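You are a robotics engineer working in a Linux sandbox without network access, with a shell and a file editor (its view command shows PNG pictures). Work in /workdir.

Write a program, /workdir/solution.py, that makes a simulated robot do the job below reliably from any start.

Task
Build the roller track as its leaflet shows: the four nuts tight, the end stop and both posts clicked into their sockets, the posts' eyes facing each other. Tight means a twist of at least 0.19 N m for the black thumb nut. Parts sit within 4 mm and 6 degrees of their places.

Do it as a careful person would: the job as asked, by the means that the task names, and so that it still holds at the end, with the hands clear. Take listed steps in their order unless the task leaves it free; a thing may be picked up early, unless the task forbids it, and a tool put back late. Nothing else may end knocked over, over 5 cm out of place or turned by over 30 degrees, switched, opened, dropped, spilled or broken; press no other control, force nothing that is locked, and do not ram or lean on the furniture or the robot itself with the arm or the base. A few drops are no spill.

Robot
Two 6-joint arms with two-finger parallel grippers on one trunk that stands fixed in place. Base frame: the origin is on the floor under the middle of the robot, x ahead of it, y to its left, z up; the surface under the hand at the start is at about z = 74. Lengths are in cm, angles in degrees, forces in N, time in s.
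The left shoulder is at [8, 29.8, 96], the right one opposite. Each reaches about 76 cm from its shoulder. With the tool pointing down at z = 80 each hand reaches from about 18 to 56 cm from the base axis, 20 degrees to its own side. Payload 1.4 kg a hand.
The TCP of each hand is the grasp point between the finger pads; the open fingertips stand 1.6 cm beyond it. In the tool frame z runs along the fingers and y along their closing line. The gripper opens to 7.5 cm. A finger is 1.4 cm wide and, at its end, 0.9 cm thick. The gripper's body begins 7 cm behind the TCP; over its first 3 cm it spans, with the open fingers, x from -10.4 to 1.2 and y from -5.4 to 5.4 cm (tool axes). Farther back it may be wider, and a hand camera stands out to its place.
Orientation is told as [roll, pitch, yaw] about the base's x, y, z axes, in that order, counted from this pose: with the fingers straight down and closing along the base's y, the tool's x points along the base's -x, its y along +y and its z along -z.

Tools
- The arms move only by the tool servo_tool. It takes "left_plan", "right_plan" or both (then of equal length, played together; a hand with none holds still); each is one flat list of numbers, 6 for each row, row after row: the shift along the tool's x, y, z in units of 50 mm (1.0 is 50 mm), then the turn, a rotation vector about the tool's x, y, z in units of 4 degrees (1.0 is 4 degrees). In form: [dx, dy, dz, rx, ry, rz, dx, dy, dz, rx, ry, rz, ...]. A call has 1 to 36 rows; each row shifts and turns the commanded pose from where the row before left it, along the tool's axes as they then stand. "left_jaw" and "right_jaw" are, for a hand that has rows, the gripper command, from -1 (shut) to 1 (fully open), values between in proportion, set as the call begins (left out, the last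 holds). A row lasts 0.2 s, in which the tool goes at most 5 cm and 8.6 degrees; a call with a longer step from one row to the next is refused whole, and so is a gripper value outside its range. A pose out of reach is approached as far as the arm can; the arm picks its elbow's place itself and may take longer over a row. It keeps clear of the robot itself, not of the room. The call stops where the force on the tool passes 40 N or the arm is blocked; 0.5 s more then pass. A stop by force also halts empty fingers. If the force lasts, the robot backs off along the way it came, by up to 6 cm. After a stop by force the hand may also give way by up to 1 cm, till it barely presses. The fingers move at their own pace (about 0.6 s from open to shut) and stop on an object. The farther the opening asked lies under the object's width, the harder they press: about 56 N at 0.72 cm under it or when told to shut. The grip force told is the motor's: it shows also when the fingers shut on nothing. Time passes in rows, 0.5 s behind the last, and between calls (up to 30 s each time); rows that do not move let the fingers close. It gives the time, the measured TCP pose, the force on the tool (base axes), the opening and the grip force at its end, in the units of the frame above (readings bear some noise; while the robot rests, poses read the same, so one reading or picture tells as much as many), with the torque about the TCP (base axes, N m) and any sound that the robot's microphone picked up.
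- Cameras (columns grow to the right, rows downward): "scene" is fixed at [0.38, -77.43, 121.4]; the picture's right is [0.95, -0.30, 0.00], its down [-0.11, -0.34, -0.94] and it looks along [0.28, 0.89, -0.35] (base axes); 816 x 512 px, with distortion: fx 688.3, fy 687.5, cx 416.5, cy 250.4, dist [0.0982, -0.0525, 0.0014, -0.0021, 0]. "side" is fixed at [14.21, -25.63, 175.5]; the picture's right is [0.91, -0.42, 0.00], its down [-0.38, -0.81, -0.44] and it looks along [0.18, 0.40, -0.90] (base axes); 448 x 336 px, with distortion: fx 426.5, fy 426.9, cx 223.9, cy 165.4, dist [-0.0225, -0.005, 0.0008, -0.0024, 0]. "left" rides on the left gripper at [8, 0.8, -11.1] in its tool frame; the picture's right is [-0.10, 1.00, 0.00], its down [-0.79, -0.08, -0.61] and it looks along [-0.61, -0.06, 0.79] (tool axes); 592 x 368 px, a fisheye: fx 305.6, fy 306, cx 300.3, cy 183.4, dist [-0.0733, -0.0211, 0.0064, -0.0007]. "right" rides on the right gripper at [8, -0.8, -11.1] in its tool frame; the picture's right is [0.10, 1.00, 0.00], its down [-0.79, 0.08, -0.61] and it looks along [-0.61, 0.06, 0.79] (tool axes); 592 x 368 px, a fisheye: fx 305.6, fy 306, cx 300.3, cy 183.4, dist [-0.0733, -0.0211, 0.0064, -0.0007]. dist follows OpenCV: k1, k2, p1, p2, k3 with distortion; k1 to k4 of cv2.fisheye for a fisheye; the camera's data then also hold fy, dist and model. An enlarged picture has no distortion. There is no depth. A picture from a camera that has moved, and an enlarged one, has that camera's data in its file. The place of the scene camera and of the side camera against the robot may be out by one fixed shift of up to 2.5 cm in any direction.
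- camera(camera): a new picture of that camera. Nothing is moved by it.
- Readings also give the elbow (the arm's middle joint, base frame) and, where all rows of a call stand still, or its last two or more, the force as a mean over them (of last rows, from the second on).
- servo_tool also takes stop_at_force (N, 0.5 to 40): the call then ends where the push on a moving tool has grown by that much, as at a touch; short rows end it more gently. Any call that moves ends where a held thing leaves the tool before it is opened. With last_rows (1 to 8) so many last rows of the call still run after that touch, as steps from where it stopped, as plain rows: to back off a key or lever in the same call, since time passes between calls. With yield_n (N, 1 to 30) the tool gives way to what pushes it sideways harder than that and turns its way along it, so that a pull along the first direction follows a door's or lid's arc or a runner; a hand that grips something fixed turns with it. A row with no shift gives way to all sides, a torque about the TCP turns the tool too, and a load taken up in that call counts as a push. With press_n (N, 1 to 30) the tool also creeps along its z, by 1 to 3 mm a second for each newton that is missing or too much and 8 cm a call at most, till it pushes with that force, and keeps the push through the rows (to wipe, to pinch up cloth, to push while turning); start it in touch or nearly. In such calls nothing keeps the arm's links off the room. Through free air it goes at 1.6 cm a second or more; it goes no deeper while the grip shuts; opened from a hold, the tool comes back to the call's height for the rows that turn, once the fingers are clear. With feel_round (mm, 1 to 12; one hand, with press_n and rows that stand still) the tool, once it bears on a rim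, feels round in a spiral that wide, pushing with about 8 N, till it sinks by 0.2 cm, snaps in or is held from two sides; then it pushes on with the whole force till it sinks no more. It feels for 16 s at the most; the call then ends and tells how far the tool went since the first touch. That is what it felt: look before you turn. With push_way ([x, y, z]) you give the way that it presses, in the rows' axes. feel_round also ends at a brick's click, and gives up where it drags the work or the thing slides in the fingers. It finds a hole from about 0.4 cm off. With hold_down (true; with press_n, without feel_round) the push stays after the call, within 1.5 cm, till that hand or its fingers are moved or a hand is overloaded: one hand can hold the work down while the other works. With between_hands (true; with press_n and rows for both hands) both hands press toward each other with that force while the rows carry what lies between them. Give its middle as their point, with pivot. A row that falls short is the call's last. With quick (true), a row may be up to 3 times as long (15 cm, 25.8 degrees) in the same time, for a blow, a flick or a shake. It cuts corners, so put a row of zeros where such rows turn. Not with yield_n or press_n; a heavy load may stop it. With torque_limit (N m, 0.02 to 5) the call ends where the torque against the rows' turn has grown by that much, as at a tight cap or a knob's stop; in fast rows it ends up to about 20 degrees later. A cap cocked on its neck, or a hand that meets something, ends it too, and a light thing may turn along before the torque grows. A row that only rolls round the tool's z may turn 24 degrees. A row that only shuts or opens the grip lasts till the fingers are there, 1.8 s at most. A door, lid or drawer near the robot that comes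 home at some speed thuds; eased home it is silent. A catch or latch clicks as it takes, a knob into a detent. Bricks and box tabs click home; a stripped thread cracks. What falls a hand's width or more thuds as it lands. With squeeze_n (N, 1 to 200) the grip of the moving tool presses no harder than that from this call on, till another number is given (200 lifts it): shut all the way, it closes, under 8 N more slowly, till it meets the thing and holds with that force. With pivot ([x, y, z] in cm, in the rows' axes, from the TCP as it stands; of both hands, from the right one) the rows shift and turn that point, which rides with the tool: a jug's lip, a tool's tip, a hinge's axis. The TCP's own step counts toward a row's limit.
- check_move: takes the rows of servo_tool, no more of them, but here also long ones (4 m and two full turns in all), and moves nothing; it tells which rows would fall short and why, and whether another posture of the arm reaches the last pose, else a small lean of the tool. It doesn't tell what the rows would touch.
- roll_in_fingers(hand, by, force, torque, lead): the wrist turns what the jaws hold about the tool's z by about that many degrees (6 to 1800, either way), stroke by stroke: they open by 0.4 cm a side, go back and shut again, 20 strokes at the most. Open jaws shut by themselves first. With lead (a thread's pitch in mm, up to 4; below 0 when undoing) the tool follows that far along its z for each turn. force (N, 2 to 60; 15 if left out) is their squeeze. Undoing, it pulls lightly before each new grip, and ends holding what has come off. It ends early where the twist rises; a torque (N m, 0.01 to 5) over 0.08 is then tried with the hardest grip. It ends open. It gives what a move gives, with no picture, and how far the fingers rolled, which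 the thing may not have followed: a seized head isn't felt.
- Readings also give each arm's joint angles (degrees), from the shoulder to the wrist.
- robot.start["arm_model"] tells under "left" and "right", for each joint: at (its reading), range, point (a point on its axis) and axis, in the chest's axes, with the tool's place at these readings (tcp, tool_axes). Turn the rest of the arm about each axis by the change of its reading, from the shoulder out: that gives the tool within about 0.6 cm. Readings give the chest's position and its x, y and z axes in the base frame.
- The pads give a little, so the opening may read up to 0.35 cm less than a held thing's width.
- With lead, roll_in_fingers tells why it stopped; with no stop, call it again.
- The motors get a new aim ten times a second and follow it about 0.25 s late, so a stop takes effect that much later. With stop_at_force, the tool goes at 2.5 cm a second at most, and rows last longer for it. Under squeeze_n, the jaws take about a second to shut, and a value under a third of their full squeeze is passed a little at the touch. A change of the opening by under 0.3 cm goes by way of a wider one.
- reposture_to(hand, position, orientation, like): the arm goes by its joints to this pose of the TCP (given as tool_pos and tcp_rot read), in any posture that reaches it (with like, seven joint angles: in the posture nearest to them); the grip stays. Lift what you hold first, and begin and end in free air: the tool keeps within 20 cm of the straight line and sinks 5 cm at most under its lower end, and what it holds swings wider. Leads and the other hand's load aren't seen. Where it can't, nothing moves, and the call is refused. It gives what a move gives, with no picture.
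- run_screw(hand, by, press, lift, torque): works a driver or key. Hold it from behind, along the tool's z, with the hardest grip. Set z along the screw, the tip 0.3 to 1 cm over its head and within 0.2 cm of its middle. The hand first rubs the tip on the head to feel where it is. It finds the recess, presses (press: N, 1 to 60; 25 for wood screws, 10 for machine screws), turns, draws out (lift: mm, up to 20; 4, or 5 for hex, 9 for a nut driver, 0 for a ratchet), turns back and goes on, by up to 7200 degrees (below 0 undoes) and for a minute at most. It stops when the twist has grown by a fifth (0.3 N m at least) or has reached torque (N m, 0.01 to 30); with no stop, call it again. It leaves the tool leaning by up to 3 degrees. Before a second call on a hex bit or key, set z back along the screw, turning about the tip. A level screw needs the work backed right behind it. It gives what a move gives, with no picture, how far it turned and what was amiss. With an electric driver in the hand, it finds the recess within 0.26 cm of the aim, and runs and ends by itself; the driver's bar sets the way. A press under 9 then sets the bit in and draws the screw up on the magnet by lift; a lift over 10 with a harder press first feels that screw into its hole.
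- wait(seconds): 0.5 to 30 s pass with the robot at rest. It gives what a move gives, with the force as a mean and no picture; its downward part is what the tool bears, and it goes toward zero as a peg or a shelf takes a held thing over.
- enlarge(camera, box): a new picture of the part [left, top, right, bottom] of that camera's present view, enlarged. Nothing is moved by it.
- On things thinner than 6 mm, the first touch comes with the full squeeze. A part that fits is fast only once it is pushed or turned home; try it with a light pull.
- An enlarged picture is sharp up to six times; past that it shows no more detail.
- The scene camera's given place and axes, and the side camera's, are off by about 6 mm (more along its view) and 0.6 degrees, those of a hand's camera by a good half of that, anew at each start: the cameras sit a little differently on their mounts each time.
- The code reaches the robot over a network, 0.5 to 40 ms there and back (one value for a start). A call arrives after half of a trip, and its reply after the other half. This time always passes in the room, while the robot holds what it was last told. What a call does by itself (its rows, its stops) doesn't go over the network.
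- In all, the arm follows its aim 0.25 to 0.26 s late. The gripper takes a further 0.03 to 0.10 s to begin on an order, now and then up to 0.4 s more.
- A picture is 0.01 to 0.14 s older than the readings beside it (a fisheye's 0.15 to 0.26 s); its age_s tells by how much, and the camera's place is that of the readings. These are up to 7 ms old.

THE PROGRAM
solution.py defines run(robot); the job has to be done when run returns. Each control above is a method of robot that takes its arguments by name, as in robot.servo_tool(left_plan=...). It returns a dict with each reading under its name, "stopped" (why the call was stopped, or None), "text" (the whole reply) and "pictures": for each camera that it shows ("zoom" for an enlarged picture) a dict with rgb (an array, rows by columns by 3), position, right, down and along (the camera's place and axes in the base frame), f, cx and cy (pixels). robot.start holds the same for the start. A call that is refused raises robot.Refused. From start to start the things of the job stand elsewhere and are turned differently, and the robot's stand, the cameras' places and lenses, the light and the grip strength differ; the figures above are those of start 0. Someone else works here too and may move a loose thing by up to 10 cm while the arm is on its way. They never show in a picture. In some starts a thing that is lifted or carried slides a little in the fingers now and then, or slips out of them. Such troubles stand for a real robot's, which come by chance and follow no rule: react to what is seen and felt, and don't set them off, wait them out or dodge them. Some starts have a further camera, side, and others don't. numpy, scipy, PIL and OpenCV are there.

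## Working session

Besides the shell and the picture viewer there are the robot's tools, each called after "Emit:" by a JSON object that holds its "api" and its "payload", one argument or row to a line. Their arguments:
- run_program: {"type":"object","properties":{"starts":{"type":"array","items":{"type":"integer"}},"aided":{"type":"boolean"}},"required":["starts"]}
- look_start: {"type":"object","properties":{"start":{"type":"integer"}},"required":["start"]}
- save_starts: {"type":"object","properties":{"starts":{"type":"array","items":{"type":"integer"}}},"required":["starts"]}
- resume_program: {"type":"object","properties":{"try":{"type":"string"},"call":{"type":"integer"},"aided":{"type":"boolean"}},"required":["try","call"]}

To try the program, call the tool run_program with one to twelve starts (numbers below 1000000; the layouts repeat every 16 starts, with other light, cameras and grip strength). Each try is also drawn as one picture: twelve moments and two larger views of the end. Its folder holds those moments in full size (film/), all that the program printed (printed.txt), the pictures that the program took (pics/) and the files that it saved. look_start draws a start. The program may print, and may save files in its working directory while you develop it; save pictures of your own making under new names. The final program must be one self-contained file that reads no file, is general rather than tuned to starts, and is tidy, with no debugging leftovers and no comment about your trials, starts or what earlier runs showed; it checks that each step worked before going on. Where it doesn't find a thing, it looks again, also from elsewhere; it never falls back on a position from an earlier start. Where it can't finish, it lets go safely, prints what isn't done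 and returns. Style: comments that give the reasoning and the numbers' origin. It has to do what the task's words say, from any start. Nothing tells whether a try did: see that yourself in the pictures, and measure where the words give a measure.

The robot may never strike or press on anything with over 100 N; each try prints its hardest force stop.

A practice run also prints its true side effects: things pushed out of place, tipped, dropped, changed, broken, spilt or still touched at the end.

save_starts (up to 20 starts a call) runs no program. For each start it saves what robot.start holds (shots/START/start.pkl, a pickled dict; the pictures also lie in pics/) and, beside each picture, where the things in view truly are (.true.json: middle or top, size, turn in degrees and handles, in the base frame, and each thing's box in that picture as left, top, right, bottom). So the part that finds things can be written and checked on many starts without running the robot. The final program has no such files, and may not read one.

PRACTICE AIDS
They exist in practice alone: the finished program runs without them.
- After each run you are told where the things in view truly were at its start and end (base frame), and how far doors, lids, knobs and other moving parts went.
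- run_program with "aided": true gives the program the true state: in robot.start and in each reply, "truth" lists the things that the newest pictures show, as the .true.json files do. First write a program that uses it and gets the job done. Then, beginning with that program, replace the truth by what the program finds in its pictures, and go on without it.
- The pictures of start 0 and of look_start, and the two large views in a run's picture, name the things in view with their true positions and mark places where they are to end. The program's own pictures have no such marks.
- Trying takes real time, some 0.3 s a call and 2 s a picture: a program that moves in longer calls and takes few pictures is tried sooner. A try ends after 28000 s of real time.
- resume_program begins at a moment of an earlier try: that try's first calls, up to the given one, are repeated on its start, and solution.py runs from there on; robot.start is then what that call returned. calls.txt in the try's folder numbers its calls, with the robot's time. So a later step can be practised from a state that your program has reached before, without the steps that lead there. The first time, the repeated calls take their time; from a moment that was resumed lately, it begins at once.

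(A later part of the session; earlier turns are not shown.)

```bash
cd /workdir; sed -n 260,500p src/60_plan.py
```

```text
                    known[key] = self.best_goal(arm, thing, grasp.hold, grasp.width, goals, bound)
                cost = own + known.get(key, least)[0]
            if cost < bound:
                cost += self.room(arm, thing, grasp)
            if cost < bound:
                best, bound = Plan(cost, thing, arm, grasp, known[key][1] @ inv(grasp.hold) if goals else None), cost - 0.3
        if best and goals:
            best.bodies = self.reaching(best.arm, thing, best.grasp)
            best.bodies += approach(best.arm, best.goal @ best.grasp.hold, best.grasp.width + 0.7, 2)
        return best

    def seatings(self, kind, seat):
        """The poses in which a part fills its seat, with their costs."""
        rolls = (0, -8, 8, -16, 16) if kind == "roller" else (0,)
        return [(abs(roll) / 40, self.bed.pose @ seat @ Rz(a) @ Ry(roll)) for roll in rolls for a in PARTS[kind].turns]

    def free_spots(self, thing, rest, shunned=()):
        """Frames on the table in which a thing can rest clear of some bodies, with a cost for narrowness, cheapest first."""
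        corner, cell, found = np.array([20.0, -36.0]), 0.5, []
        cells = box(*(np.arange(a, a + 80, cell) for a in corner), [TABLE])
        free = self.vacant(cells, self.others(thing), 0) & ~self.vacant(cells, [self.area], 0)
        for solid, M in shunned:
            if apply(M, solid.corners)[:, 2].min() < TABLE + thing.solid.bounds[-1, 2] + 2.5:
                free &= self.vacant(cells, [Thing("body", M, solid=solid)], 1)
        gaps = cv2.distanceTransform(np.pad(free.reshape(160, 160)[1:-1, 1:-1], 1).astype(np.uint8), cv2.DIST_L2, 5) * cell
        cells = cells.reshape(160, 160, 3)[:96:3, ::3].reshape(-1, 3)
        for angle in range(0, 360, 360 if thing.kind == "nut" else 15):
            P = (cells[:, None, :2] + apply(Rz(angle) @ rest, thing.solid.points)[:, :2] - corner) / cell
            gap = gaps[tuple(np.moveaxis(np.round(P).astype(int).clip(0, 159), -1, 0))].min(1)
            found += [(max(5 - gap[k], 0) / 2 + norm(cells[k] - thing.middle) / 100, shift(*cells[k]) @ Rz(angle))
                      for k in np.flatnonzero(gap > 1.4)[::3 if thing.kind in STANDING else 1]]
        for tray, x, angle in itertools.product(self.things, (0, -2, 2), (0, 180)):
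            if (tray.kind, thing.kind) == ("tray", "rail"):  # its floor is bare by then, and its ends are open
                M = tray.pose @ shift(x, 0, 0.45) @ Rz(angle)
                found.append((abs(x) / 10 + 2 * self.crowding([(thing.solid, M)], thing), M))
        return [spot for spot in sorted(found, key=first)[:1200] if spot[0] < np.inf]

    def spots(self, thing, seat, shunned=()):
        """The free spots, with the cost of going on from there to the seat added."""
        holds, known, goals = [], {}, self.seatings(thing.kind, seat)
        for grasp, arm in itertools.product(grasps(thing.kind, True), self.arms):
            bound, key = min([cost for cost, _, _ in holds] + [8]) + 0.7, (arm.side, grasp.key)
            if not grasp.roll and not grasp.swivel and grasp.cost < bound:
                known[key] = known.get(key) or self.best_goal(arm, thing, grasp.hold, grasp.width, goals, bound)
                holds.append((grasp.cost + known[key][0], arm, grasp))
        holds, rest = sorted(holds, key=first)[:4], RESTS[thing.kind][0]
        spots = [(cost, M @ rest) for cost, M in self.free_spots(thing, rest, shunned)]
        return sorted(((cost + min([6] + [c + self.strain(arm, hover(M @ grasp.pick), M @ grasp.pick) for c, arm, grasp in holds]), M)
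                       for cost, M in spots), key=first)

    def plan(self, things, seat, relays):
        """The best way to fill a seat with one of the things: at once or, if that is hard, by way of a free spot.

        Each relay so far makes another less welcome. A roller would not lie still on the table, nor a plate stand.
        """
        best, kind = None, things[0].kind
        for thing in things:
            if kind in FALLS and thing.pose[2, 2] < 0.8:
                return self.righting(thing, seat)
            if kind == "plate" and not thing.holder:  # a fallen one goes first, as it may lie in the other's way
                best, things = self.turning_up(thing, seat) if tilt(thing.pose) > 25 else None, [thing]
        for thing in things:
            if not best or best.cost > 2:
                best = self.cheapest(thing, self.seatings(kind, seat), True, best.cost - 1 if best else 25) or best
        if best:
            best.seat = inv(self.bed.pose) @ best.goal
        for thing in things:
            if not best or best.seat is not None and best.cost > 3 + 2 * relays and kind in LOOSE:
                spots = self.spots(thing, seat)
                best = spots and self.cheapest(thing, spots, False, best.cost - 0.5 - relays if best else 25) or best
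        if kind == "rail" and (not best or best.cost > 5):
            best = self.raking(min(things, key=lambda rail: rail.middle[0]), seat, best.cost if best else 30) or best
        return best

    def next_move(self, things, seat, relays):
        """The plan for a seat or, if small parts are in its way, the one that stands the first of them aside."""
        plan, shunned, seen = self.plan(things, seat, relays), [], []
        while plan:
            seen.append(plan.thing)
            blockers = [t for t in self.others(plan.thing) if not t.holder and t.kind in LOOSE
                        and tightness(plan.bodies, [t]) > CLEARING]
            if not blockers:
                return plan
            thing, shunned = blockers[0], shunned + plan.bodies
            spots = thing not in seen and self.spots(thing, SEATS[thing.kind][0], shunned)
            plan = spots and self.cheapest(thing, spots, False)
            if not plan:
                self.stuck.append(thing)
                return self.next_move(things, seat, relays)
        raise Astray(things[0], "cannot be brought to its seat from where it seems to be")

    def leaning(self, arm, thing, M, width):
        """A cost for the hand's coming to M at a thing."""
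        cost = self.strain(arm, M, hover(M))
        return cost + self.crowding(approach(arm, M, width, 8), thing) if cost < np.inf else cost

    def taking(self, thing, pose, puts):
        """The cheapest (cost, arm, grasp, end) that takes a part from a pose, with a level closing line, to one of the puts."""
        best = np.inf, None, None, None
        for cost, arm, way, end in puts:
            for grasp in way:
                M = pose @ grasp.pick
                if cost + 0.5 < best[0] and abs(M[2, 1]) < 0.2 and M[2, 2] < -0.6:
                    own = self.leaning(arm, thing, M, grasp.opening) + self.failed(M)
                    best = min(best, (cost + own, arm, grasp, end), key=first)
        return best

    def putting(self, thing, some_ways, spots, then=None):
        """For each arm and way the cheapest put, (cost, arm, way, tool's pose), with that of going on to one of then."""
        found, least = [], then[0][0] if then else 0
        for arm, way in itertools.product(self.arms, some_ways):
            best, bound = [], least + 9
            for (cost, spot), angle in itertools.product(spots, range(0, 360, 30 if thing.kind == "nut" else 360)):
                if cost + least >= bound:
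                    break
                spot = spot @ Rz(angle)
                M = spot @ way[0].put @ way[0].hold
                cost += self.leaning(arm, thing, M, way[0].opening)
                if then is not None:
                    cost += self.taking(thing, spot @ way[0].rest, then)[0] if cost + least < bound else np.inf
                if cost < bound:
                    best, bound = [(cost, arm, way, M)], cost - 0.5
            found += best
        return sorted(found, key=first)

    def righting(self, thing, seat):
        """The next plan for a fallen part, or None. It is worked out backward from the part's standing upright."""
        puts, spots = None, self.spots(thing, seat)[::3]
        for tips, shifts in FALLS[thing.kind][:1 + (thing.pose[2, 2] < -0.7)]:
            puts = self.putting(thing, tips, spots, puts)
            spots = self.free_spots(thing, RESTS[thing.kind][1])
        best = self.taking(thing, thing.pose, puts)
        if puts and best[0] > puts[0][0] + 4:
            puts = [(cost + 2, *put) for cost, *put in self.putting(thing, shifts, spots[::7], puts)]
            best = min(best, self.taking(thing, thing.pose, puts), key=first)
        cost, arm, grasp, end = best
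        if cost == np.inf:
            return None
        bodies = self.reaching(arm, thing, grasp) + approach(arm, end, grasp.width + 0.7, 2)
        return Plan(cost, thing, arm, grasp, end @ inv(grasp.hold), bodies)

    def passing(self, arm, hold, lie):
        """A cost for an arm's coming to hold a plate at the meeting while the other hand has it by the end."""
        M = meeting(arm, lie)
        helper = [Thing("body", N, solid=solid) for solid, N in self.other(arm).bodies(M @ BY_END, 5)]
        gap = clearance(approach(arm, M @ hold, 6, 5), helper, 4)
        return self.strain(arm, M @ hold, M @ hold @ shift(z=-6)) + (4 - gap if gap > 2 else np.inf)

    def turning_up(self, plate, seat):
        """The cheapest plan for a lying plate, or None: a hand takes it crosswise, and the other turns it upright for it."""
        best, bound, lying, goals = None, 30, plate.pose, self.seatings("plate", seat)
        for arm in self.arms:
            holds = [Grasp("plate", 0, offset, pitch, 0, 0, True) for offset in (0, 1.8) for pitch in (0, -6, -12, -18, -26, 12)]
            rest, M, upright = min(((grasp.cost + cost + self.passing(arm, grasp.hold, 0), M, grasp) for grasp in holds
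                                    for cost, M in [self.best_goal(arm, plate, grasp.hold, grasp.width, goals, 25)]), key=first)
            for pose, way in itertools.product((lying, lying @ Rz(180)), itertools.product(
                    (1.8, -1.8, 5.4, -5.4), (0, -12, 12, -24, 24, -36), (0, -10, 10, -20, 20), (0.5, 0.1))):
                plate.local, grasp = pose, Crosswise(np.sign(pose[2, 1]), *way)
                cost = rest + grasp.cost + self.strain(arm, pose @ grasp.pick, hover(pose @ grasp.pick))
                if cost < bound and (pose @ grasp.pick)[2, 2] < -0.5:
                    cost += self.room(arm, plate, grasp)
                    cost += self.passing(arm, grasp.hold, grasp.lie) if cost < bound else 0
                    if cost < bound:
                        best, bound = Plan(cost, plate, arm, grasp, M @ inv(upright.hold), self.reaching(arm, plate, grasp)), cost - 0.2
                        best.upright, best.origin = upright, pose
        plate.local = best.origin if best else lying
        return best

    def hooks(self, rail, places):
        """The tool's poses in a rail's frame that put the shut fingers to one of the places, cheapest first.

        A place is a cost and a frame on the rail's side, with its y pointing out of it. The fingertips go 0.2 cm over
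        the table and 0.6 cm off the side.
        """
        found = []
        for arm, (cost, place), lean, spin in itertools.product(self.arms, places, (10, 18, 26, 34, 42, 48), range(-110, 111, 22)):
            A = rail.pose @ place
            swing = np.degrees(np.arctan2(*(apply(A, (0, 1.5, 0)) - arm.base)[1::-1]))
            M = Rz(swing - heading(A)) @ Ry(-lean) @ Rz(spin) @ DOWN
            P = np.vstack([apply(M, finger.points) for finger in SOLID_FINGERS])
            P = P[P[:, 2] < P[:, 2].min() + 1.1]
            M = A @ shift(-P[:, 0].mean(), 0.6 - P[:, 1].min(), 0.2 - P[:, 2].min()) @ M
            found.append((cost + (lean / 35) ** 2 + self.strain(arm, M, hover(M)), arm, inv(rail.pose) @ M))
        return sorted((hook for hook in found if hook[0] < np.inf), key=first)

    def drags(self, rail):
        """The ways to drag a rail: hooks, and the poses that it goes through, the last one first.

        It bears on its ends, so pulled from behind it turns about the end that is farther from the fingers.
        """
        start, behind = rail.pose, np.sign(rail.pose[0, 1])
        for end in SIGNS:
            hooks = self.hooks(rail, [(3 / x, shift(end * x, 0.8 * behind) @ Rz(90 - 90 * behind)) for x in (9, 6, 3)])
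            for angle in (12, 18, 25, 33, 42):
                yield hooks, [start @ shift(-11.5 * end) @ Rz(-behind * end * a) @ shift(11.5 * end) for a in np.arange(angle, 2, -4.0)]
            hooks = self.hooks(rail, [(2, shift(11.82 * end) @ Rz(-90 * end))])
            for way in (8, 13):
                yield hooks, [start @ shift(-end * way)]

    def raking(self, rail, seat, bound):
        """The cheapest plan under a bound that drags a far rail nearer, counting what it takes to go on from there."""
        best, start = None, rail.pose
        relay = 0.5 + min([cost for cost, _ in self.spots(rail, seat)] + [6])
        for hooks, poses in self.drags(rail):
            swept, goal = [(rail.solid, M) for M in poses], poses[0]
            base = self.crowding(swept, rail) if hooks else np.inf
            if base < bound and base + hooks[0][0] < bound:
                rail.local, spare = goal, min(bound - base - hooks[0][0], 12)
                direct = self.cheapest(rail, self.seatings("rail", seat), True, spare)
                lift = self.cheapest(rail, None, False, (direct.cost if direct else spare) - relay)
                rail.local = start
                base += lift.cost + relay if lift else direct.cost if direct else 15 + (goal - start)[0, 3] / 2
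            for cost, arm, hook in hooks:
                if base + cost >= bound:
                    break
                M, pull = start @ hook, apply(goal, hook[:3, 3]) - apply(start, hook[:3, 3])
                bodies = approach(arm, M, 0, 5) + [b for t in (1, 2, 3) for b in arm.bodies(shift(*pull * t / 3) @ M, 0)]
                cost += base + self.strain(arm, shift(*pull) @ M) + self.crowding(bodies, rail)
                if cost < bound:
                    best, bound = Plan(cost, rail, arm, None, goal, bodies + swept, hook), cost - 0.3
        return best

    def stroke(self, nut, near):
        """The arm and its poses, in the bed's frame, for a long clockwise turn of a nut; the arm near is preferred.

        A hand that leans keeps its wrist nearer to the nut's axis, so it can turn a nut farther away.
        """
        best, at = (0, None, None), shift(*nut.local[:2, 3], RAIL_TOP + 0.2)
        for arm, pitch in itertools.product(self.arms, (0, -6, -12, -18, -24)):
            hold, run = Grasp("nut", 0, 0, pitch, 0, 0, True).hold, []
            swing = np.degrees(np.arctan2(*(nut.middle - arm.base)[1::-1])) - heading(self.bed.pose)
            for yaw in range(120, -121, -8):
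                M = self.bed.pose @ at @ Rz(swing + yaw) @ hold
                free = self.strain(arm, M, M @ shift(z=-3)) < 1 and self.crowding(arm.bodies(M, 3.6), nut) < CLEARING
                run = run + [at @ Rz(swing + yaw) @ hold] if free else []
                best = max(best, (min(len(run), 24) * (1 + pitch / 60) * (1 + (arm is near)), arm, run[-24:]), key=first)
        if best[0] < 3:
            raise Trouble("no arm can turn a nut there")
        return best[1:]
```

```bash
cd /workdir; cat src/70_hands.py
```

```text
# ------------------------------------------------------------------------------------------------ taking and setting

def snapped(arm):
    """Whether a part was heard to snap into its socket, and not to pop out again."""
    return "snap" in arm.heard.split("pop")[-1]


BEARING = 12  # N: a force that reads more than this is not the joints' friction alone
THREAD = 0.55  # how far over the rail a nut rests before it is turned
TIGHT = 0.4  # N m: the task's 0.19, up to 0.1 of the wrist's own friction in the reading, and as much for its noise


class Hands(Planner):
    def locate(self, thing, view, rough):
        """Puts a resting thing, with all that it holds, where the view shows it; tells whether the view does."""
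        group = [thing] + [t for t in self.things if t.holder is thing]
        spin = 0.01 if thing.kind == "nut" and tilt(thing.pose) < 45 else np.degrees(1 / thing.solid.radius)
        doubt = np.array([1, 1, 0.6, 0.7, 0.7, 0.6 * spin]) * (0.7 if rough else 0.25)
        if thing.holder:
            doubt[2:5] = 0.005, 0.03, 0.03
        if rough:
            fit = best_fit(group, [view], doubt, spread(0, 1, 0.8), self.things)
            if fit.score < 0.5:
                fit = max(fit, best_fit(group, [view], 1.5 * doubt, spread(0, 1, 1.7), self.things), key=lambda f: f.score)
        else:
            fit = Fit(group, [view], doubt, (0.3, 0.15, 0.08), self.things)
        LOG("locate", thing.kind, fit.x, fit.score, fit.count)
        if fit.score < least_score(thing.kind):
            return not rough and fit.count < 30  # too little of it is in view to tell
        thing.put(fit.pose, thing.holder)
        along = rough and thing.kind == "rail" and lengthwise(thing, view, self.others(thing))
        if along:
            thing.local = thing.local @ shift(along)
            thing.put(best_fit(group, [view], doubt, [(x, 0, 0, 0, 0, 0) for x in (0, -0.6, 0.6)], self.things).pose, None)
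        return True

    def find(self, arm, thing, rough):
        """Looks at a resting thing and at what holds it. Returns how far it is from where it was expected."""
        before, view = thing.bounds, arm.look(thing.bounds, 2.5 if rough or thing.holder else 1)
        for t, roughly in ((thing.holder, rough), (thing, rough and not thing.holder)):
            if t and not self.locate(t, view, roughly):
                raise Astray(t, "does not show where it was")
        return norm(thing.bounds - before).max()

    def berths(self, kind):
        """The empty places that holders have for a kind of part, as (holder, pose in it)."""
        places = {("bed", kind): SEATS.get(kind, []), ("rack", "plate"): IN_RACK, ("tray", "roller"): IN_TRAY}
        return [(holder, M) for holder in self.things for M in places.get((holder.kind, kind), [])
                if not self.occupant(holder, kind, M)]

    def occupant(self, holder, kind, place):
        return next((t for t in self.things if t.holder is holder and t.kind == kind
                     and norm(t.local[:2, 3] - place[:2, 3]) < 1), None)

    def seek(self, thing):
        """Finds a thing anew, first within the 10 cm that someone may have moved it, and notes what holds it."""
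        kind, before, things = thing.kind, thing.pose, self.things
        self.things = [t for t in things if thing not in (t, t.holder)]
        try:
            berths = [(holder, M @ shift(z=THREAD / 2 * (kind == "nut"))) for holder, M in self.berths(kind)]
            below, likely = thing.bounds * (1, 1, 0) + (0, 0, TABLE + 1), [before] + [holder.pose @ M for holder, M in berths]
            self.views = [self.close_view(below, yaw, 12) for yaw in (0, 60)]
            if kind == "plate":
                pose = self.lie_of_plate(below.mean(0), likely)
            else:
                found = self.gather(kind, 1, likely, True)[0]
                pose = self.lie_of(found) if kind == "nut" and found.middle[2] < TABLE + 3 else found.pose
        finally:
            self.things, self.views = things, []
        pose = pose @ Rz(180 * (LOOKS[kind][0] == 180 and pose[:3, 0] @ before[:3, 0] < 0))
        thing.put(pose, None)
        LOG("SOUGHT", kind, thing.middle, tilt(pose))
        # A stop or post is set anew even if it stands in its socket, since only the snap tells that it is fast.
        for holder, M in berths if kind not in STANDING else ():
            if norm(apply(holder.pose @ M, thing.solid.middle) - thing.middle) < 0.6:
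                thing.local, thing.holder = M, holder
                if holder is self.bed and kind != "nut" and not self.seated(thing, self.close_view(thing.bounds, 0, 5)):
                    thing.put(pose, None)

    def see_grip(self, plan, views):
        """Measures how the held thing sits in the fingers, which centre it and square it but for its pitch.

        The hand's own camera tells its distance and pitch poorly, so without a second view what was known before
        counts for much, unless it has clearly slid.
        """
        thing, tool = plan.thing, views[0].tool
        thing.local = plan.grip
        along = 0.3 if thing.kind == "rail" else 0.02  # a rail's ends are too far off to be seen well at the pick
        doubt = (along, 0.04, 0.02, 0.2, 0.15, 0.25) if len(views) == 1 else (0.2, 0.04, 0.2, 0.3, 1, 0.3)
        fit = Fit([thing], views, doubt, (0.25, 0.15, 0.08), self.things, tool)
        starts = [(x, 0, z, 0, pitch, 0) for x, z in ((0, 0), (0, 0.45), (0.4, 0.2), (-0.4, 0.2)) for pitch in (0, -2.5, 2.5)]
        slid = best_fit([thing], views, (0.4, 0.04, 0.3, 0.3, 3, 0.3), starts, self.things, tool, 0.3)
        LOG("grip", fit.x, fit.each, "or", slid.x, slid.each)
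        if slid.score > (1.05 if len(views) > 1 else 1.1 if thing.kind == "nut" else 1.25) * fit.score:
            fit = slid
        if fit is slid or len(views) > 1:
            plan.grip = step(fit.x * (1, 0, 1, 0, 1, 0)) @ plan.grip
        thing.put(fit.pose, plan.arm)

    def watch(self, arm, points):
        """The parked hand's view of the other's work, set right by the bed that it shows: a list of one or none."""
        watcher = self.other(arm)
        view = watcher.look(apply(inv(watcher.fix), np.vstack([points, self.bed.bounds])), 1)
        view.fix, view.beside = watcher.fix, gripper(arm.pose, arm.width, SOLID_FINGERS) + [(CAMERA, arm.pose)]
        group, frame = [self.bed] + [thing for thing in self.things if thing.holder is self.bed], view.pose
        frame[:3, 3] = self.bed.middle
        doubt = 1.5, 1.5, 0.4, 0.8, 0.8, 0.8
        fit = Fit(group, [view], doubt, (0.5, 0.2, 0.08), self.things, frame)
        for reach in (0.8, 1.8):
            if fit.score < 0.55:
                fit = max(fit, best_fit(group, [view], doubt, spread(0, 1, reach), self.things, frame), key=lambda f: f.score)
        LOG("watch", fit.x, fit.score, fit.count)
        if fit.score < 0.45 or fit.count < 100:
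            watcher.fix = np.eye(4)
            return []
        view.fix = watcher.fix = step(twist(inv(fit.move) @ view.fix))  # step keeps rounding errors from piling up
        return [view]

    def reach(self, plan, pose, width):
        """Hovers over a pose in the part's frame. Tells whether the part lies near enough to where the plan has it."""
        self.go(plan.arm, hover(plan.thing.pose @ pose), width=width)
        return self.find(plan.arm, plan.thing, True) < 1.5

    def pick(self, plan):
        arm, thing, grasp = plan.arm, plan.thing, plan.grasp
        M, top = thing.pose @ grasp.pick, apply(thing.pose, thing.solid.corners)[:, 2].max()
        near = grasp.pick @ shift(z=(top + 0.6 - apply(M, (0, 0, TIP))[2]) / M[2, 2])  # the fingertips just over the part
        self.missed.append(M)  # until it has worked
        for _ in range(3):
            arm.slide(thing.pose @ near, 1.5)
            moved = self.find(arm, thing, False)
            if moved > 1.5:
                raise Astray(thing, "has moved")
            if moved < 0.4:
                break
        arm.settle(thing.pose @ near, (0, 0, TIP), 0.15, 0.8)
        M = thing.pose @ grasp.pick
        arm.slide(M, 1.5)
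        if abs(arm.force[2]) > BEARING:
            arm.play([arm.q])
        else:
            arm.settle(M, (0, 0, TIP / 2), 0.12, 0.8, tries=2)
        LOG("down", twist(inv(M) @ arm.pose), arm.force)
        if norm(apply(arm.pose, (0, 0, TIP / 2)) - apply(M, (0, 0, TIP / 2))) > 0.6:
            raise Trouble("the hand does not get down to the " + thing.kind)
        # As a rolled hand shuts, its lower fingertip leaves the table; so it follows down, to keep the upper one low.
        sink = 0.02 * abs(grasp.roll) * (thing.kind in FLAT)
        arm.play([arm.inverse(shift(z=-sink) @ arm.forward(arm.goal))], 5, 0, squeeze_n=200)
        LOG("shut", arm.width, arm.reply[arm.side + "_grip_force"], twist(inv(M) @ arm.pose))
        if abs(arm.width - grasp.width + 0.1) > 0.35:
            raise Astray(thing, "is not rightly between the fingers, which shut to %.1f cm" % arm.width)
        self.missed.pop()
        plan.origin, plan.grip = M @ inv(grasp.hold), step(twist(inv(arm.pose) @ M) * (1, 0, 1, 0, 1, 0)) @ inv(grasp.hold)
        arm.held, arm.span, thing.holder, thing.local = thing, grasp.width, arm, plan.grip
        up = plan.origin[:3, 2] if thing.kind == "plate" and not plan.upright else np.array([0, 0, 1])
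        lifted = shift(*2.5 * up) @ M
        arm.slide(lifted if arm.margin(lifted) > -6 else shift(*unit(arm.base - M[:3, 3])) @ lifted, 1.3)  # in reach
        self.see_grip(plan, [arm.look(thing.bounds, 0.8)])

    def release(self, arm, holder):
        thing, arm.held = arm.held, None
        thing.put(thing.pose, holder)
        arm.jaws(arm.span + (1.5 if thing.kind in STANDING and holder else 0.7))  # a brush can pop a part out of its socket
        arm.back_off()

    def set_down(self, plan):
        """Stands the held part on its spot. The soft arm is aimed 0.3 cm too low, so that the part surely bears."""
        arm, thing = plan.arm, plan.thing
        self.go(arm, shift(z=2.5) @ plan.goal @ inv(thing.local))
        self.see_grip(plan, [arm.look(thing.bounds, 0.8)])
        M = plan.goal @ inv(thing.local)
        arm.slide(shift(z=1) @ M, 1.5)
        arm.settle(M, thing.local[:3, 3], 0.3, 1, 1.0, 2)
        arm.nudge(M, thing.local[:3, 3], 9, -0.3)
        LOG("set", twist(inv(plan.goal) @ thing.pose), arm.force)
        self.release(arm, None)
        if isinstance(plan.grasp, Tipper):  # it may have come to rest otherwise than meant
            self.lost.append(thing)
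        else:
            self.find(arm, thing, True)

    def take_over(self, arm, hold):
        """Takes a plate from the other hand. The arms disagree by millimetres and degrees, so it goes by its own picture."""
        giver = self.other(arm)
        plate = giver.held
        for _ in range(3):
            pose = plate.pose
            arm.slide(pose @ hold @ shift(z=-5.5), 2, width=4.5)
            view = arm.look(plate.bounds, 2)
            view.beside = gripper(giver.pose, giver.width, SOLID_FINGERS) + [(CAMERA, giver.pose)]
            starts = [(0, y, 0, roll, 0, 0) for y in (0, -0.7, 0.7) for roll in (0, -8, 8)]
            fit = best_fit([plate], [view], (0.4, 0.6, 0.4, 4, 1.5, 1.5), starts, self.things, pose @ shift(z=2.3))
            LOG("take over", arm.side, fit.x, fit.score, fit.count)
            pose = fit.pose if fit.score > 0.5 else pose
            arm.slide(pose @ hold, 1.5)
            arm.settle(pose @ hold, (0, 0, 0), 0.2, 1.5, tries=2)
            arm.jaws(0, 5, squeeze_n=200)
            giver.play([])  # tells if the plate has left it meanwhile
            LOG("shut", arm.width, giver.width, twist(inv(pose @ hold) @ arm.pose), arm.force, giver.force)
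            if abs(arm.width - 0.5) < 0.3:
                giver.held, arm.held, arm.span, plate.holder, plate.local = None, plate, 0.6, arm, inv(hold)
                giver.jaws(giver.span + 2.5)
                return giver.back_off(7)
            arm.jaws(4.5)
        raise Missing("one hand does not get the plate from the other")

    def turn_up(self, plan):
        """The other hand takes a plate that is held crosswise by its end, turns it notches up and hands it back."""
        arm, helper, lying = plan.arm, self.other(plan.arm), meeting(plan.arm, plan.grasp.lie)
        self.go(arm, lying @ inv(plan.thing.local))
        helper.travel(lying @ BY_END @ shift(z=-9), self.floor, width=4.5)
        self.take_over(helper, BY_END)
        helper.slide(meeting(arm, 0) @ BY_END, 2.5)
        self.take_over(arm, plan.upright.hold)
        plan.grasp, plan.upright, plan.origin, plan.grip = plan.upright, None, None, plan.thing.local
        self.see_grip(plan, [arm.look(plan.thing.bounds, 0.8)])

    def rake(self, plan, pull):
        """Puts the shut fingers behind a rail and draws it nearer."""
        arm, M = plan.arm, plan.thing.pose @ plan.hook
        arm.slide(M @ shift(z=-2.5), 1.5)
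        arm.settle(M @ shift(z=-2.5), (0, 0, TIP), 0.2, 1, tries=2)
        arm.slide(M, 1.5)
        LOG("hook", twist(inv(M) @ arm.pose), arm.force)
        self.lost.append(plan.thing)
        arm.slide(shift(*pull) @ M, 0.6)
        LOG("raked", twist(inv(shift(*pull) @ M) @ arm.pose), arm.force)
        arm.slide(shift(*pull * 0.9 + (0, 0, 4)) @ M, 1.5)
        plan.thing.local = plan.goal

    def misfit(self, thing, seat):
        """The steps of a part's ends from their places in the seat, in the bed's frame."""
        P = thing.solid.bounds[::2] * ((0, 1, 0) if thing.kind == "roller" else (1, 1, 0))
        return apply(inv(self.bed.pose) @ thing.pose, P) - apply(seat, P)

    def sight_seat(self, plan, rough=False):
        """One picture of the held part and the bed, which tells the one's place against the other."""
        thing, goal = plan.thing, self.bed.pose @ plan.seat
        view = plan.arm.look(np.vstack([thing.bounds, apply(goal, thing.solid.bounds),
                                        apply(goal, box(pair(4), pair(4), [0]))]), 1.5)
        if not (self.locate(self.bed, view, rough) or not rough and self.locate(self.bed, view, True)):
            raise Astray(self.bed, "does not show where it was")
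        self.see_grip(plan, [view] + self.watch(plan.arm, thing.bounds))

    def over_seat(self, plan, x=0.0, y=0.0, z=0.0):
        """The tool's pose that has the held part so far from its seat, along the bed's axes."""
        return self.bed.pose @ shift(x, y, z) @ plan.seat @ inv(plan.thing.local)

    def align(self, plan, aside):
        """Brings the held part to 0.4 cm over where it would meet its seat, and so far aside."""
        thing, part = plan.thing, PARTS[plan.thing.kind]
        sharp = np.array([0.5, 0.5, np.degrees(0.04 / norm(thing.solid.bounds[0, :2]))])
        for _ in range(4):
            off = self.misfit(thing, plan.seat) - (*aside, part.entry + 0.4)
            LOG("  off", off[[0, 3]].ravel(), plan.arm.force)
            if norm(off[:, :2]).max() < 0.6 * part.play and abs(off[:, 2]).max() < 0.3 or abs(plan.arm.force[2]) > BEARING:
                break
            square = norm((off - off.mean(0))[:, :2]).max() < 0.4 * part.play and np.ptp(off[:, 2]) < 0.2
            plan.arm.nudge(self.over_seat(plan, *aside, part.entry), thing.local[:3, 3], 9 if square else sharp, 0.4)

    def insert(self, plan):
        """Tries the part in its seat with light pecks, each aimed by a new picture, and lowers it once it goes in."""
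        arm, thing, part = plan.arm, plan.thing, PARTS[plan.thing.kind]
        self.go(arm, self.over_seat(plan, z=part.clear))
        arm.heard = ""
        self.sight_seat(plan, True)
        if thing.kind in STANDING:  # these come down clear of the nuts and rails, and in from outside
            out = unit(plan.seat[:2, 3]) * (2.4 if thing.kind == "stop" else 0.8)
            arm.slide(self.over_seat(plan, *out, part.clear), 1.5)
            arm.slide(self.over_seat(plan, *out, part.entry + 0.9), 1.5)
            self.sight_seat(plan)
            self.align(plan, out)
        arm.slide(self.over_seat(plan, z=part.entry + 0.6), 1.5)
        away = heading(inv(self.bed.pose) @ arm.pose)
        if thing.kind == "nut":  # it sinks only 0.45 cm, too little for pictures; so its collar first feels the stud's tip
            self.sight_seat(plan)
            self.peck(plan, apply(Rz(away), (0, 0.45, 0))[:2])
            arm.slide(self.over_seat(plan, z=part.entry + 0.6))
        # Later pecks go round the first one, beginning along the camera's direction, in which it is least sure.
        for reach, angle in [(0, 0)] * 3 + [(1, a) for a in (0, 180, 60, 240, 120, 300)] + [(0, 0)]:
            aside = apply(Rz(away + angle), (reach * part.play, 0, 0))[:2]
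            self.align(plan, aside)
            self.sight_seat(plan)
            self.peck(plan, aside)
            self.sight_seat(plan)
            LOG("peck", reach, angle, self.misfit(thing, plan.seat)[[0, 3]].ravel(), arm.force, arm.heard)
            if self.lower(plan):
                return
            arm.slide(self.over_seat(plan, *aside, part.entry + 0.6))
        raise Trouble("the %s does not go in" % thing.kind)

    def peck(self, plan, aside):
        """Lowers the held part, so far aside of its seat, to 0.5 cm under where it would meet it."""
        self.align(plan, aside)
        plan.arm.nudge(self.over_seat(plan, *aside, PARTS[plan.thing.kind].entry), plan.thing.local[:3, 3], 9, -0.5)
        plan.rim = max(plan.rim, plan.arm.pose[2, 3])
        LOG("landed", self.misfit(plan.thing, plan.seat)[[0, 3]].ravel(), plan.arm.force, plan.rim - plan.arm.pose[2, 3])

    def depth(self, plan):
        """How far the corners of the held part have gone in. For a nut the pictures may tell up to 0.15 cm too much."""
        depth = PARTS[plan.thing.kind].entry - self.misfit(plan.thing, plan.seat)[:, 2]
        return np.full(4, max(depth.mean() - 0.15, plan.rim - plan.arm.pose[2, 3])) if plan.thing.kind == "nut" else depth

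    def lower(self, plan):
        """Takes a part that has found its way in down to its seat; tells whether it got there."""
        arm, thing, depth = plan.arm, plan.thing, self.depth(plan)
        aside = norm(self.misfit(thing, plan.seat).mean(0)[:2])
        if thing.kind in STANDING:
            return depth.mean() > 0.12 and aside < 0.2 + max(depth.mean() - 0.25, 0) / 2 and self.click(plan)
        if depth.mean() > 0.08 and depth.min() < 0.25:  # the peck may only have fallen short
            arm.slide(shift(z=-0.3) @ arm.forward(arm.goal))
            depth = self.depth(plan) - 0.05  # the arm gives about so much
            LOG("deeper", depth[[0, 3]], arm.force)
        if thing.kind == "nut" or depth.min() < 0.25:  # a nut drops onto its thread by itself
            return depth.min() > 0.25 and aside < 0.55
        arm.slide(self.over_seat(plan, z=-0.1), 0.8, stop_at_force=15)
        self.sight_seat(plan)
        LOG("lowered", self.misfit(thing, plan.seat)[[0, 3]].ravel(), arm.force, arm.reply["stopped"])
        return self.misfit(thing, plan.seat)[:, 2].max() < 0.4

    def click(self, plan):
        """Presses a part straight into its socket, harder step by step and with a wiggle, till it snaps."""
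        arm, thing = plan.arm, plan.thing
        foot, force, height = thing.local[:3, 3], 4, self.misfit(thing, plan.seat)[:, 2].mean()
        while force <= 20 and not snapped(arm):
            wiggle = [(1, 0), (0, 1), (-1, 0), (0, -1), (0, 0)] if force > 4 else [(0, 0)]
            arm.bear(self.over_seat(plan, z=max(height - 0.1, 0)), foot, [(x, y, -force) for x, y in wiggle])
            before, height = height, self.misfit(thing, plan.seat)[:, 2].mean()
            LOG("press", force, self.misfit(thing, plan.seat)[[0, 3]].ravel(), arm.force, arm.heard)
            force += 4 * (before - height < 0.15)
            if height > 0.45 and norm(self.misfit(thing, plan.seat).mean(0)[:2]) > 0.35:  # it is sliding off the rim
                break
        arm.bear(self.over_seat(plan, z=height), foot, [(0, 0, 0)])
        self.sight_seat(plan)
        LOG("pressed", self.misfit(thing, plan.seat)[[0, 3]].ravel(), arm.force, arm.heard)
        if not snapped(arm) and self.depth(plan).min() > 0.5:
            plan.presses += 1
            if plan.presses == 1:
                self.grip_higher(plan)
                return self.click(plan)
            if plan.presses == 4:
                raise Trouble("the %s does not snap in" % thing.kind)
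        return snapped(arm)

    def grip_higher(self, plan):
        """Grips a part that stands loose in its socket 0.3 cm higher, in case a finger bears on a nut or rail beside it."""
        arm, thing, pose = plan.arm, plan.thing, plan.thing.pose
        arm.held = None
        arm.jaws(arm.span + 0.7)
        arm.nudge(arm.pose, (0, 0, 0), 9, 0.3)
        arm.jaws(0, 5)
        arm.held = thing
        plan.grip = thing.local = step(twist(inv(arm.pose) @ pose @ inv(plan.grip)) * (1, 0, 1, 0, 1, 0)) @ plan.grip
        LOG("higher", arm.width, self.misfit(thing, plan.seat)[[0, 3]].ravel(), inv(plan.grip)[:3, 3])

    def seated(self, thing, view):
        """Whether a view shows the part within the task's 0.4 cm of where it should be on the bed."""
        if not (self.locate(self.bed, view, False) or self.locate(self.bed, view, True)):
            return False
        fit = Fit([thing], [view], (0.2, 0.2, 0.2, 1, 1, 1), (0.3, 0.15, 0.08), self.things)
        off = norm(apply(fit.move, thing.bounds[::2]) - thing.bounds[::2]).max()  # at the corners of its underside
        LOG("placed", thing.kind, fit.x, fit.score, fit.count, off)
        return fit.score > (0.55 if thing.kind in ("plate", "rail") else 0.4) and off < 0.4  # long edges match by chance

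    def confirm(self, arm, thing):
        if not (self.seated(thing, arm.look(thing.bounds, 4)) or
                any(self.seated(thing, self.close_view(thing.bounds, yaw, 5)) for yaw in (0, 70))):
            raise Astray(thing, "is not in its seat")

    def tighten(self, nut, arm, poses):
        """Runs a nut down in strokes of the wrist, then twists it in small steps till the torque reads TIGHT."""
        LOG("stroke", arm.side, len(poses), tilt(poses[0]))
        self.go(arm, self.bed.pose @ poses[0] @ shift(z=-2.5), width=3.8)
        self.locate(self.bed, arm.look(nut.bounds, 4), True)
        arm.slide(shift(z=0.15) @ self.bed.pose @ poses[0])
        # Each stroke sinks a little more than the thread's 0.1 cm a turn, to keep the nut on it.
        path = [arm.inverse(shift(z=z) @ self.bed.pose @ M) for z, M in zip(np.linspace(0.15, 0, len(poses)), poses)]
        small_steps = [a + (b - a) * t for a, b in zip(path[:7], path[1:]) for t in (1 / 3, 2 / 3, 1)]
        snug = tight = False
        for k in range(6 + 400 // len(path)):  # the thread takes six turns; this allows nine
            arm.jaws(0, 5, squeeze_n=50 if snug else 22)  # at 22 N the fingers ride over the nut's corners near TIGHT
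            if arm.width < 1.9:
                raise Astray(nut, "is not on its stud")
            before = arm.torque[2], arm.width, apply(inv(self.bed.pose @ nut.local), arm.pose[:3, 3])
            if snug:
                for q in small_steps:  # the pads give so much that a step adds under 0.1 N m
                    earlier = arm.torque[2]
                    arm.play([q], 1)
                    LOG("  twist", q[5] - path[0][5], arm.q[5] - path[0][5], arm.torque, arm.heard)
                    tight = (earlier + arm.torque[2]) / 2 >= TIGHT
                    if tight:
                        break
                snug = arm.torque[2] > TIGHT / 2
                HOOK("tight", self, arm, path, tight)
            else:
                snug = not arm.play(path[1:], 1, torque_limit=0.22)
            LOG("turn", k, *before, "->", arm.torque[2], apply(inv(self.bed.pose @ nut.local), arm.pose[:3, 3]), arm.force, arm.reply["stopped"], arm.heard)
            arm.jaws(3.8)
            arm.restart()
            if tight:
                nut.local = shift(*nut.local[:2, 3], RAIL_TOP)
                return arm.back_off(3)
            done = np.argmin([abs(q[5] - arm.q[5]) for q in path])
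            arm.play(path[done::-1], 2)
            arm.rebase()
            if abs(arm.q - path[0]).max() > 0.5:
                arm.play(path[:1], 2)
        raise Trouble("the nut does not get tight")
```

```bash
cd /workdir; cat src/80_job.py; cat dev/hooks.py dev/drop.py dev/e20.py dev/e17.py
```

```text
# ---------------------------------------------------------------------------------------------------------------- job

MOVES, FAILURES = 16, 5  # for one seat; drags, relays and parts in the way can take half of these moves


class Job(Hands):
    def carry_out(self, plan):
        """Carries out a plan, unless the part turns out to lie elsewhere."""
        arm, thing = plan.arm, plan.thing
        if not plan.grasp:
            pull = apply(plan.goal, plan.hook[:3, 3]) - apply(thing.pose, plan.hook[:3, 3])
            if self.reach(plan, plan.hook, 0):
                self.rake(plan, pull)
        elif arm.held or self.reach(plan, plan.grasp.pick, plan.grasp.opening):
            if not arm.held:
                self.pick(plan)
            if plan.seat is None:
                return self.set_down(plan)
            if plan.upright:
                self.turn_up(plan)
            self.insert(plan)
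            self.release(arm, self.bed)
            thing.local = shift(z=THREAD * (thing.kind == "nut")) @ plan.seat
            if thing.kind in STANDING and not snapped(arm):
                raise Astray(thing, "has popped out of its socket")

    def fill(self, kind, seat):
        """Gets a part of a kind into a seat, and makes sure of it. After whatever goes wrong it takes stock and goes on."""
        plan, arm, relays, failures, self.stuck = None, self.arms[0], 0, 0, []
        for _ in range(MOVES):
            try:
                # A plate or roller stays in the hand for another try, as it would not stay put on the table.
                if arm.held and arm.held.kind in LOOSE:
                    self.put_away(plan)
                while self.lost:
                    self.seek(self.lost[0])
                    self.lost.pop(0)
                if not self.occupant(self.bed, kind, seat):
                    if not arm.held:
                        parts = [t for t in self.things if t.kind == kind and t.holder is not self.bed]
                        plan = self.next_move(sorted(parts, key=lambda t: norm(t.middle - self.arms[0].base)), seat, relays)
                        arm = plan.arm
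                        relays += plan.seat is None and plan.hook is None and plan.thing.kind == kind
                        LOG("RAKE", arm.side, plan.cost, plan.thing.middle, plan.hook[:3, 3], tilt(plan.hook), plan.goal[:2, 3], heading(inv(plan.thing.pose) @ plan.goal)) if not plan.grasp else LOG("PLAN", plan.thing.kind, arm.side, plan.cost, plan.thing.middle, plan.grasp.hold[:3, 3], "tilt %.0f" % tilt(plan.grasp.hold), "lean %.0f %.0f" % (tilt(plan.thing.pose @ plan.grasp.pick), tilt(plan.goal @ plan.grasp.hold)), plan.grasp.roll, plan.grasp.swivel, plan.goal[:2, 3] if plan.seat is None else "")
                    self.carry_out(plan)
                thing = self.occupant(self.bed, kind, seat)
                if thing:
                    if kind == "nut":
                        arm, poses = self.stroke(thing, arm)
                        self.tighten(thing, arm, poses)
                    return self.confirm(arm, thing)
            except Trouble as trouble:
                print("Trouble:", trouble)
                LOG("TROUBLE", trouble, arm.heard)
                self.free(trouble)
                CHECK(self, "trouble")
                failures += 1
                if failures == FAILURES or isinstance(trouble, Missing):
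                    break
        if arm.held and plan.origin is not None:
            self.put_away(plan)
        raise Trouble("a %s could not be put in" % kind)

    def free(self, trouble):
        """Notes what has gone astray, and takes an empty hand away from the work."""
        if isinstance(trouble, Astray) and trouble.thing not in self.lost:
            self.lost.append(trouble.thing)
        for arm in self.arms:
            if arm.held in self.lost:
                arm.held.put(arm.held.pose, None)
                arm.held = None
            if not arm.held and arm.pose[2, 3] < TABLE + 12:
                arm.jaws(arm.width + 0.8)
                arm.back_off()

    def put_away(self, plan):
        """Stands the held part on a free spot, or else where it came from."""
        arm, thing = plan.arm, plan.thing
        spots = self.spots(thing, SEATS[thing.kind][0]) if thing.kind in LOOSE else []
        M = self.best_goal(arm, thing, inv(thing.local), arm.span, spots, 25)[1]
        plan.goal = plan.origin if M is None else M @ thing.local
        self.set_down(plan)

    def inspect(self):
        """Looks at the finished track once more. Returns the parts that no view shows in their seats."""
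        doubtful = [thing for thing in self.things if thing.holder is self.bed and thing.kind != "plate"]  # rails hide those
        for yaw in (0, 70, -70):
            if doubtful:
                view = self.close_view(np.vstack([thing.bounds for thing in doubtful]), yaw, 3)
                doubtful = [thing for thing in doubtful if not self.seated(thing, view)]
        return doubtful

    def clear(self):
        """Takes both hands away. What could not be put away is first lowered where it is, till it touches."""
        for arm in sorted(self.arms, key=lambda arm: not arm.held):
            if arm.held:
                arm.slide(shift(z=TABLE - arm.held.bounds[:, 2].min()) @ arm.pose, 0.5, stop_at_force=BEARING)
                self.release(arm, None)
            self.park(arm)


def run(robot):
    job, steps = Job(robot), [(kind, seat) for kind in PARTS for seat in SEATS[kind]]
    try:
        job.survey()
        COMPARE(job); CHECK(job, "survey")
        while steps:
            job.fill(*steps[0])
            CHECK(job, "%s%d" % (steps[0][0], 16 - len(steps)))
            steps.pop(0)
        for thing in job.inspect():
            print("The last look does not show a %s in its seat." % thing.kind)
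    except (Trouble, robot.Refused) as trouble:
        print("Stopped:", trouble)
    print("Not done: " + ", ".join(kind for kind, _ in steps) if steps else "All parts are put in.")
    try:
        job.clear()
    except (Trouble, robot.Refused) as trouble:
        print("The hands are not drawn back:", trouble)

# ==== development hooks (not part of the final program) ====
import pickle as _pk, os as _os, time as _time, glob as _glob, traceback as _tb
np.set_printoptions(suppress=True,precision=2,linewidth=200,legacy='1.25')
_LOG=open('log.txt','w',buffering=1) if not globals().get('OFFLINE') else None
_NV=[0]; _SC=[]
def _clock(): return max([x.reply['clock'] for x in getattr(_SC[0],'arms',[])] or [0]) if _SC else 0
def LOG(*a):
    print('[%.1f v%d]'%(_clock(),_NV[0]-1),*[('%.2f'%x if isinstance(x,float) else x) for x in a],file=_LOG)
_START=int(_os.getcwd().split('start')[-1].split('_')[0]) if 'start' in _os.getcwd() else 0
if not globals().get('OFFLINE'):
    _vi=View.__init__
    def _vinit(self,arm,picture):
        _vi(self,arm,picture); self.index=_NV[0]; _NV[0]+=1; ts=_SC[0].things
        _os.makedirs('views',exist_ok=True)
        _pk.dump(dict(side=arm.side,width=arm.width,pic={**picture,'rgb':None},fix=getattr(arm,'fix',np.eye(4)),other=[(a.pose,a.width,a.held and ts.index(a.held)) for a in getattr(_SC[0],'arms',[]) if a is not arm],told_mount=arm.told_mount,mount=arm.mount,offsets=arm.offsets,base=arm.base,told_base=arm.told_base,first=arm.first,errors=arm.errors,lash=arm.lash,white=arm.white,clock=arm.reply['clock'],
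                      held=arm.held and (arm.held.kind,arm.held.local),hi=arm.held and ts.index(arm.held),things=[(t.kind if t.kind!='box' else 'nut',t.pose) for t in ts],holders=[ts.index(t.holder) if t.holder in ts else None for t in ts]),open('views/%d.pkl'%self.index,'wb'))
    View.__init__=_vinit
    _an=Arm.note; _AF=open('arm.txt','w',buffering=1)
    def _anote(self,reply):
        _an(self,reply)
        if hasattr(self,'aim'): print(reply['clock'],int(self.side=='left'),int(bool(reply.get('stopped'))),*np.r_[joints(self.aim),self.read,self.force,self.torque,self.width].round(3),file=_AF)
    Arm.note=_anote
    _si=Scene.__init__
    def _sinit(self,*a): _SC.append(self); self.things=[]; _si(self,*a)
    Scene.__init__=_sinit
def CHECK(job,name):
    "pickles the job's state for resume_program"
    robot=job.arms[0].robot; pics=[a.reply.get('pictures') for a in job.arms]
    class P(_pk.Pickler):
        def persistent_id(s,o):
            if o is robot: return 'robot'
            if isinstance(o,View) or o is not None and any(o is p for p in pics): return 'none'
            if isinstance(o,type) and globals().get(o.__name__) is o: return o.__name__
    with open('ck_%.2f_%s.pkl'%(_clock(),name.replace(' ','-')),'wb') as f: P(f).dump(job)
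    LOG('CHECK',name,'cpu %.0f'%_time.process_time())
def RESTORE(cls,robot,f=None):
    if f is None:
        fs=_glob.glob('/workdir/tmp/ck/%d_*.pkl'%_START); t=lambda f: float(f.split('_')[-1][:-4]); f=min(fs,key=lambda f:abs(t(f)-robot.start['clock'])); LOG('restored',f,robot.start['clock'])
    class U(_pk.Unpickler):
        def persistent_load(s,k): return robot if k=='robot' else None if k=='none' else globals().get(k,cls)
    job=U(open(f,'rb')).load(); job.__class__=cls; _SC[:]=[job]
    if not hasattr(job,'area'):
        for t in job.things: t.solid=SOLIDS[t.kind]
        for a in job.arms: a.span=0; a.fix=np.eye(4)
        job.missed=[]; job.stuck=[]; job.mark_off(job.clutter)
    for t in job.things:
        if t.kind not in ('box',): t.solid=SOLIDS[t.kind]
        if t.kind=='stand': job.stand=t
    for a in job.arms: a.miss=getattr(a,'miss',np.zeros(6))
    if not hasattr(job,'lost'): job.lost=[]
    return job
def COMPARE(job):
    T=_pk.load(open('/workdir/tmp/truth.pkl','rb'))[_START%16]; o=''
    for t in job.things:
        c=[(norm(t.middle[:2]-m[:2]),(heading(t.pose)-y+180)%360-180) for n,m,y in T if t.kind in n.replace('reflector post','reflector')]
        if c: d,a=min(c); o+=' %s %.1f'%(t.kind[:3],d)+(' (%.0f)'%a if t.kind in POSTS else '')
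    LOG('vs truth',o)
def SKIP(cls,robot):
    "takes the survey of this start from an earlier try"
    f=sorted(_glob.glob('/workdir/runs/*_start%d/ck_*_survey.pkl'%_START))[-1]; job=RESTORE(cls,robot,f)
    for a in job.arms: a.fix=np.eye(4); a.read=None; a.lash=np.zeros(6); a.note(robot.start); a.restart()
    return job
def HOOK(*a): pass
# practice only: opens the fingers some seconds after a pick, to try the recovery
_DROP={'after':None,'at':None}; _RNG=np.random.default_rng(_START*7+globals().get('SEED',0))
_pl=Arm.play
def _play(self,path,rest=3,width=None,**o):
    if self.held and _DROP['after'] is not None and self.held.kind==_DROP['kind']:
        if _DROP['at'] is None: _DROP['at']=self.reply['clock']+_DROP['after']
        n=int(max(_DROP['at']-_clock(),0)/0.2)
        if n<len(path):
            if n>0: _pl(self,path[:n],0,None,**o)
            t=self.held; self.held=None; _DROP.update(after=None,at=None)
            LOG('DROP',t.kind,t.middle,apply(inv(_SC[0].bed.pose),t.middle))
            _pl(self,[],4,self.span+2.2); self.held=t
            raise Astray(t,'slipped out of the fingers')
    return _pl(self,path,rest,width,**o)
Arm.play=_play
def ARM_DROP(kind,lo,hi): _DROP.update(kind=kind,after=_RNG.uniform(lo,hi),at=None)
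def _easy(job,kind): return sorted([t for t in job.things if t.kind==kind and t.holder is not job.bed],key=lambda t:norm(t.middle-job.arms[0].base))
def DROP_AND_LOOK(job,kind,seat,lo,hi,name):
    "one part is dropped on its way to the seat, looked at, and forgotten"
    relays=0
    for _ in range(6):
        job.stuck=[]; plan=job.next_move(_easy(job,kind),seat,relays); relays+=plan.seat is None
        if plan.seat is not None: ARM_DROP(kind,lo,hi)
        try:
            job.carry_out(plan)
            if plan.thing.holder is job.bed: _DROP.update(after=None); LOG('no drop'); return
        except Trouble as t:
            LOG('TROUBLE',t); job.free(t)
            if 'slipped' in str(t):
                thing=t.thing; job.lost.remove(thing); CHECK(job,name); job.things.remove(thing)
                v=[job.close_view(thing.bounds*(1,1,0)+(0,0,TABLE+1),yaw,12) for yaw in (0,60)]
                LOG('VIEWS',name,[x.index for x in v]); return
        if plan.arm.held: job.put_away(plan)
        while job.lost: job.seek(job.lost.pop(0))
def run(robot):
    try:
        job=SKIP(Job,robot)
        if _START%2: job.fill('plate',SEATS['plate'][0])
        else: DROP_AND_LOOK(job,'plate',SEATS['plate'][0],2,16,'pa')
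        DROP_AND_LOOK(job,'plate',SEATS['plate'][1],2,16,'pb')
        if _clock()<150: DROP_AND_LOOK(job,'rail',SEATS['rail'][0],6,18,'ra')
    except Exception: LOG(_tb.format_exc())
_run=run
_an2=Arm.note
def _capped(self,reply):
    _an2(self,reply)
    if reply['clock']>3300: raise RuntimeError('practice cap')
Arm.note=_capped
def run(robot):
    try: _run(robot)
    except Exception: LOG(_tb.format_exc()); print('CRASH',_tb.format_exc()[-300:])
```

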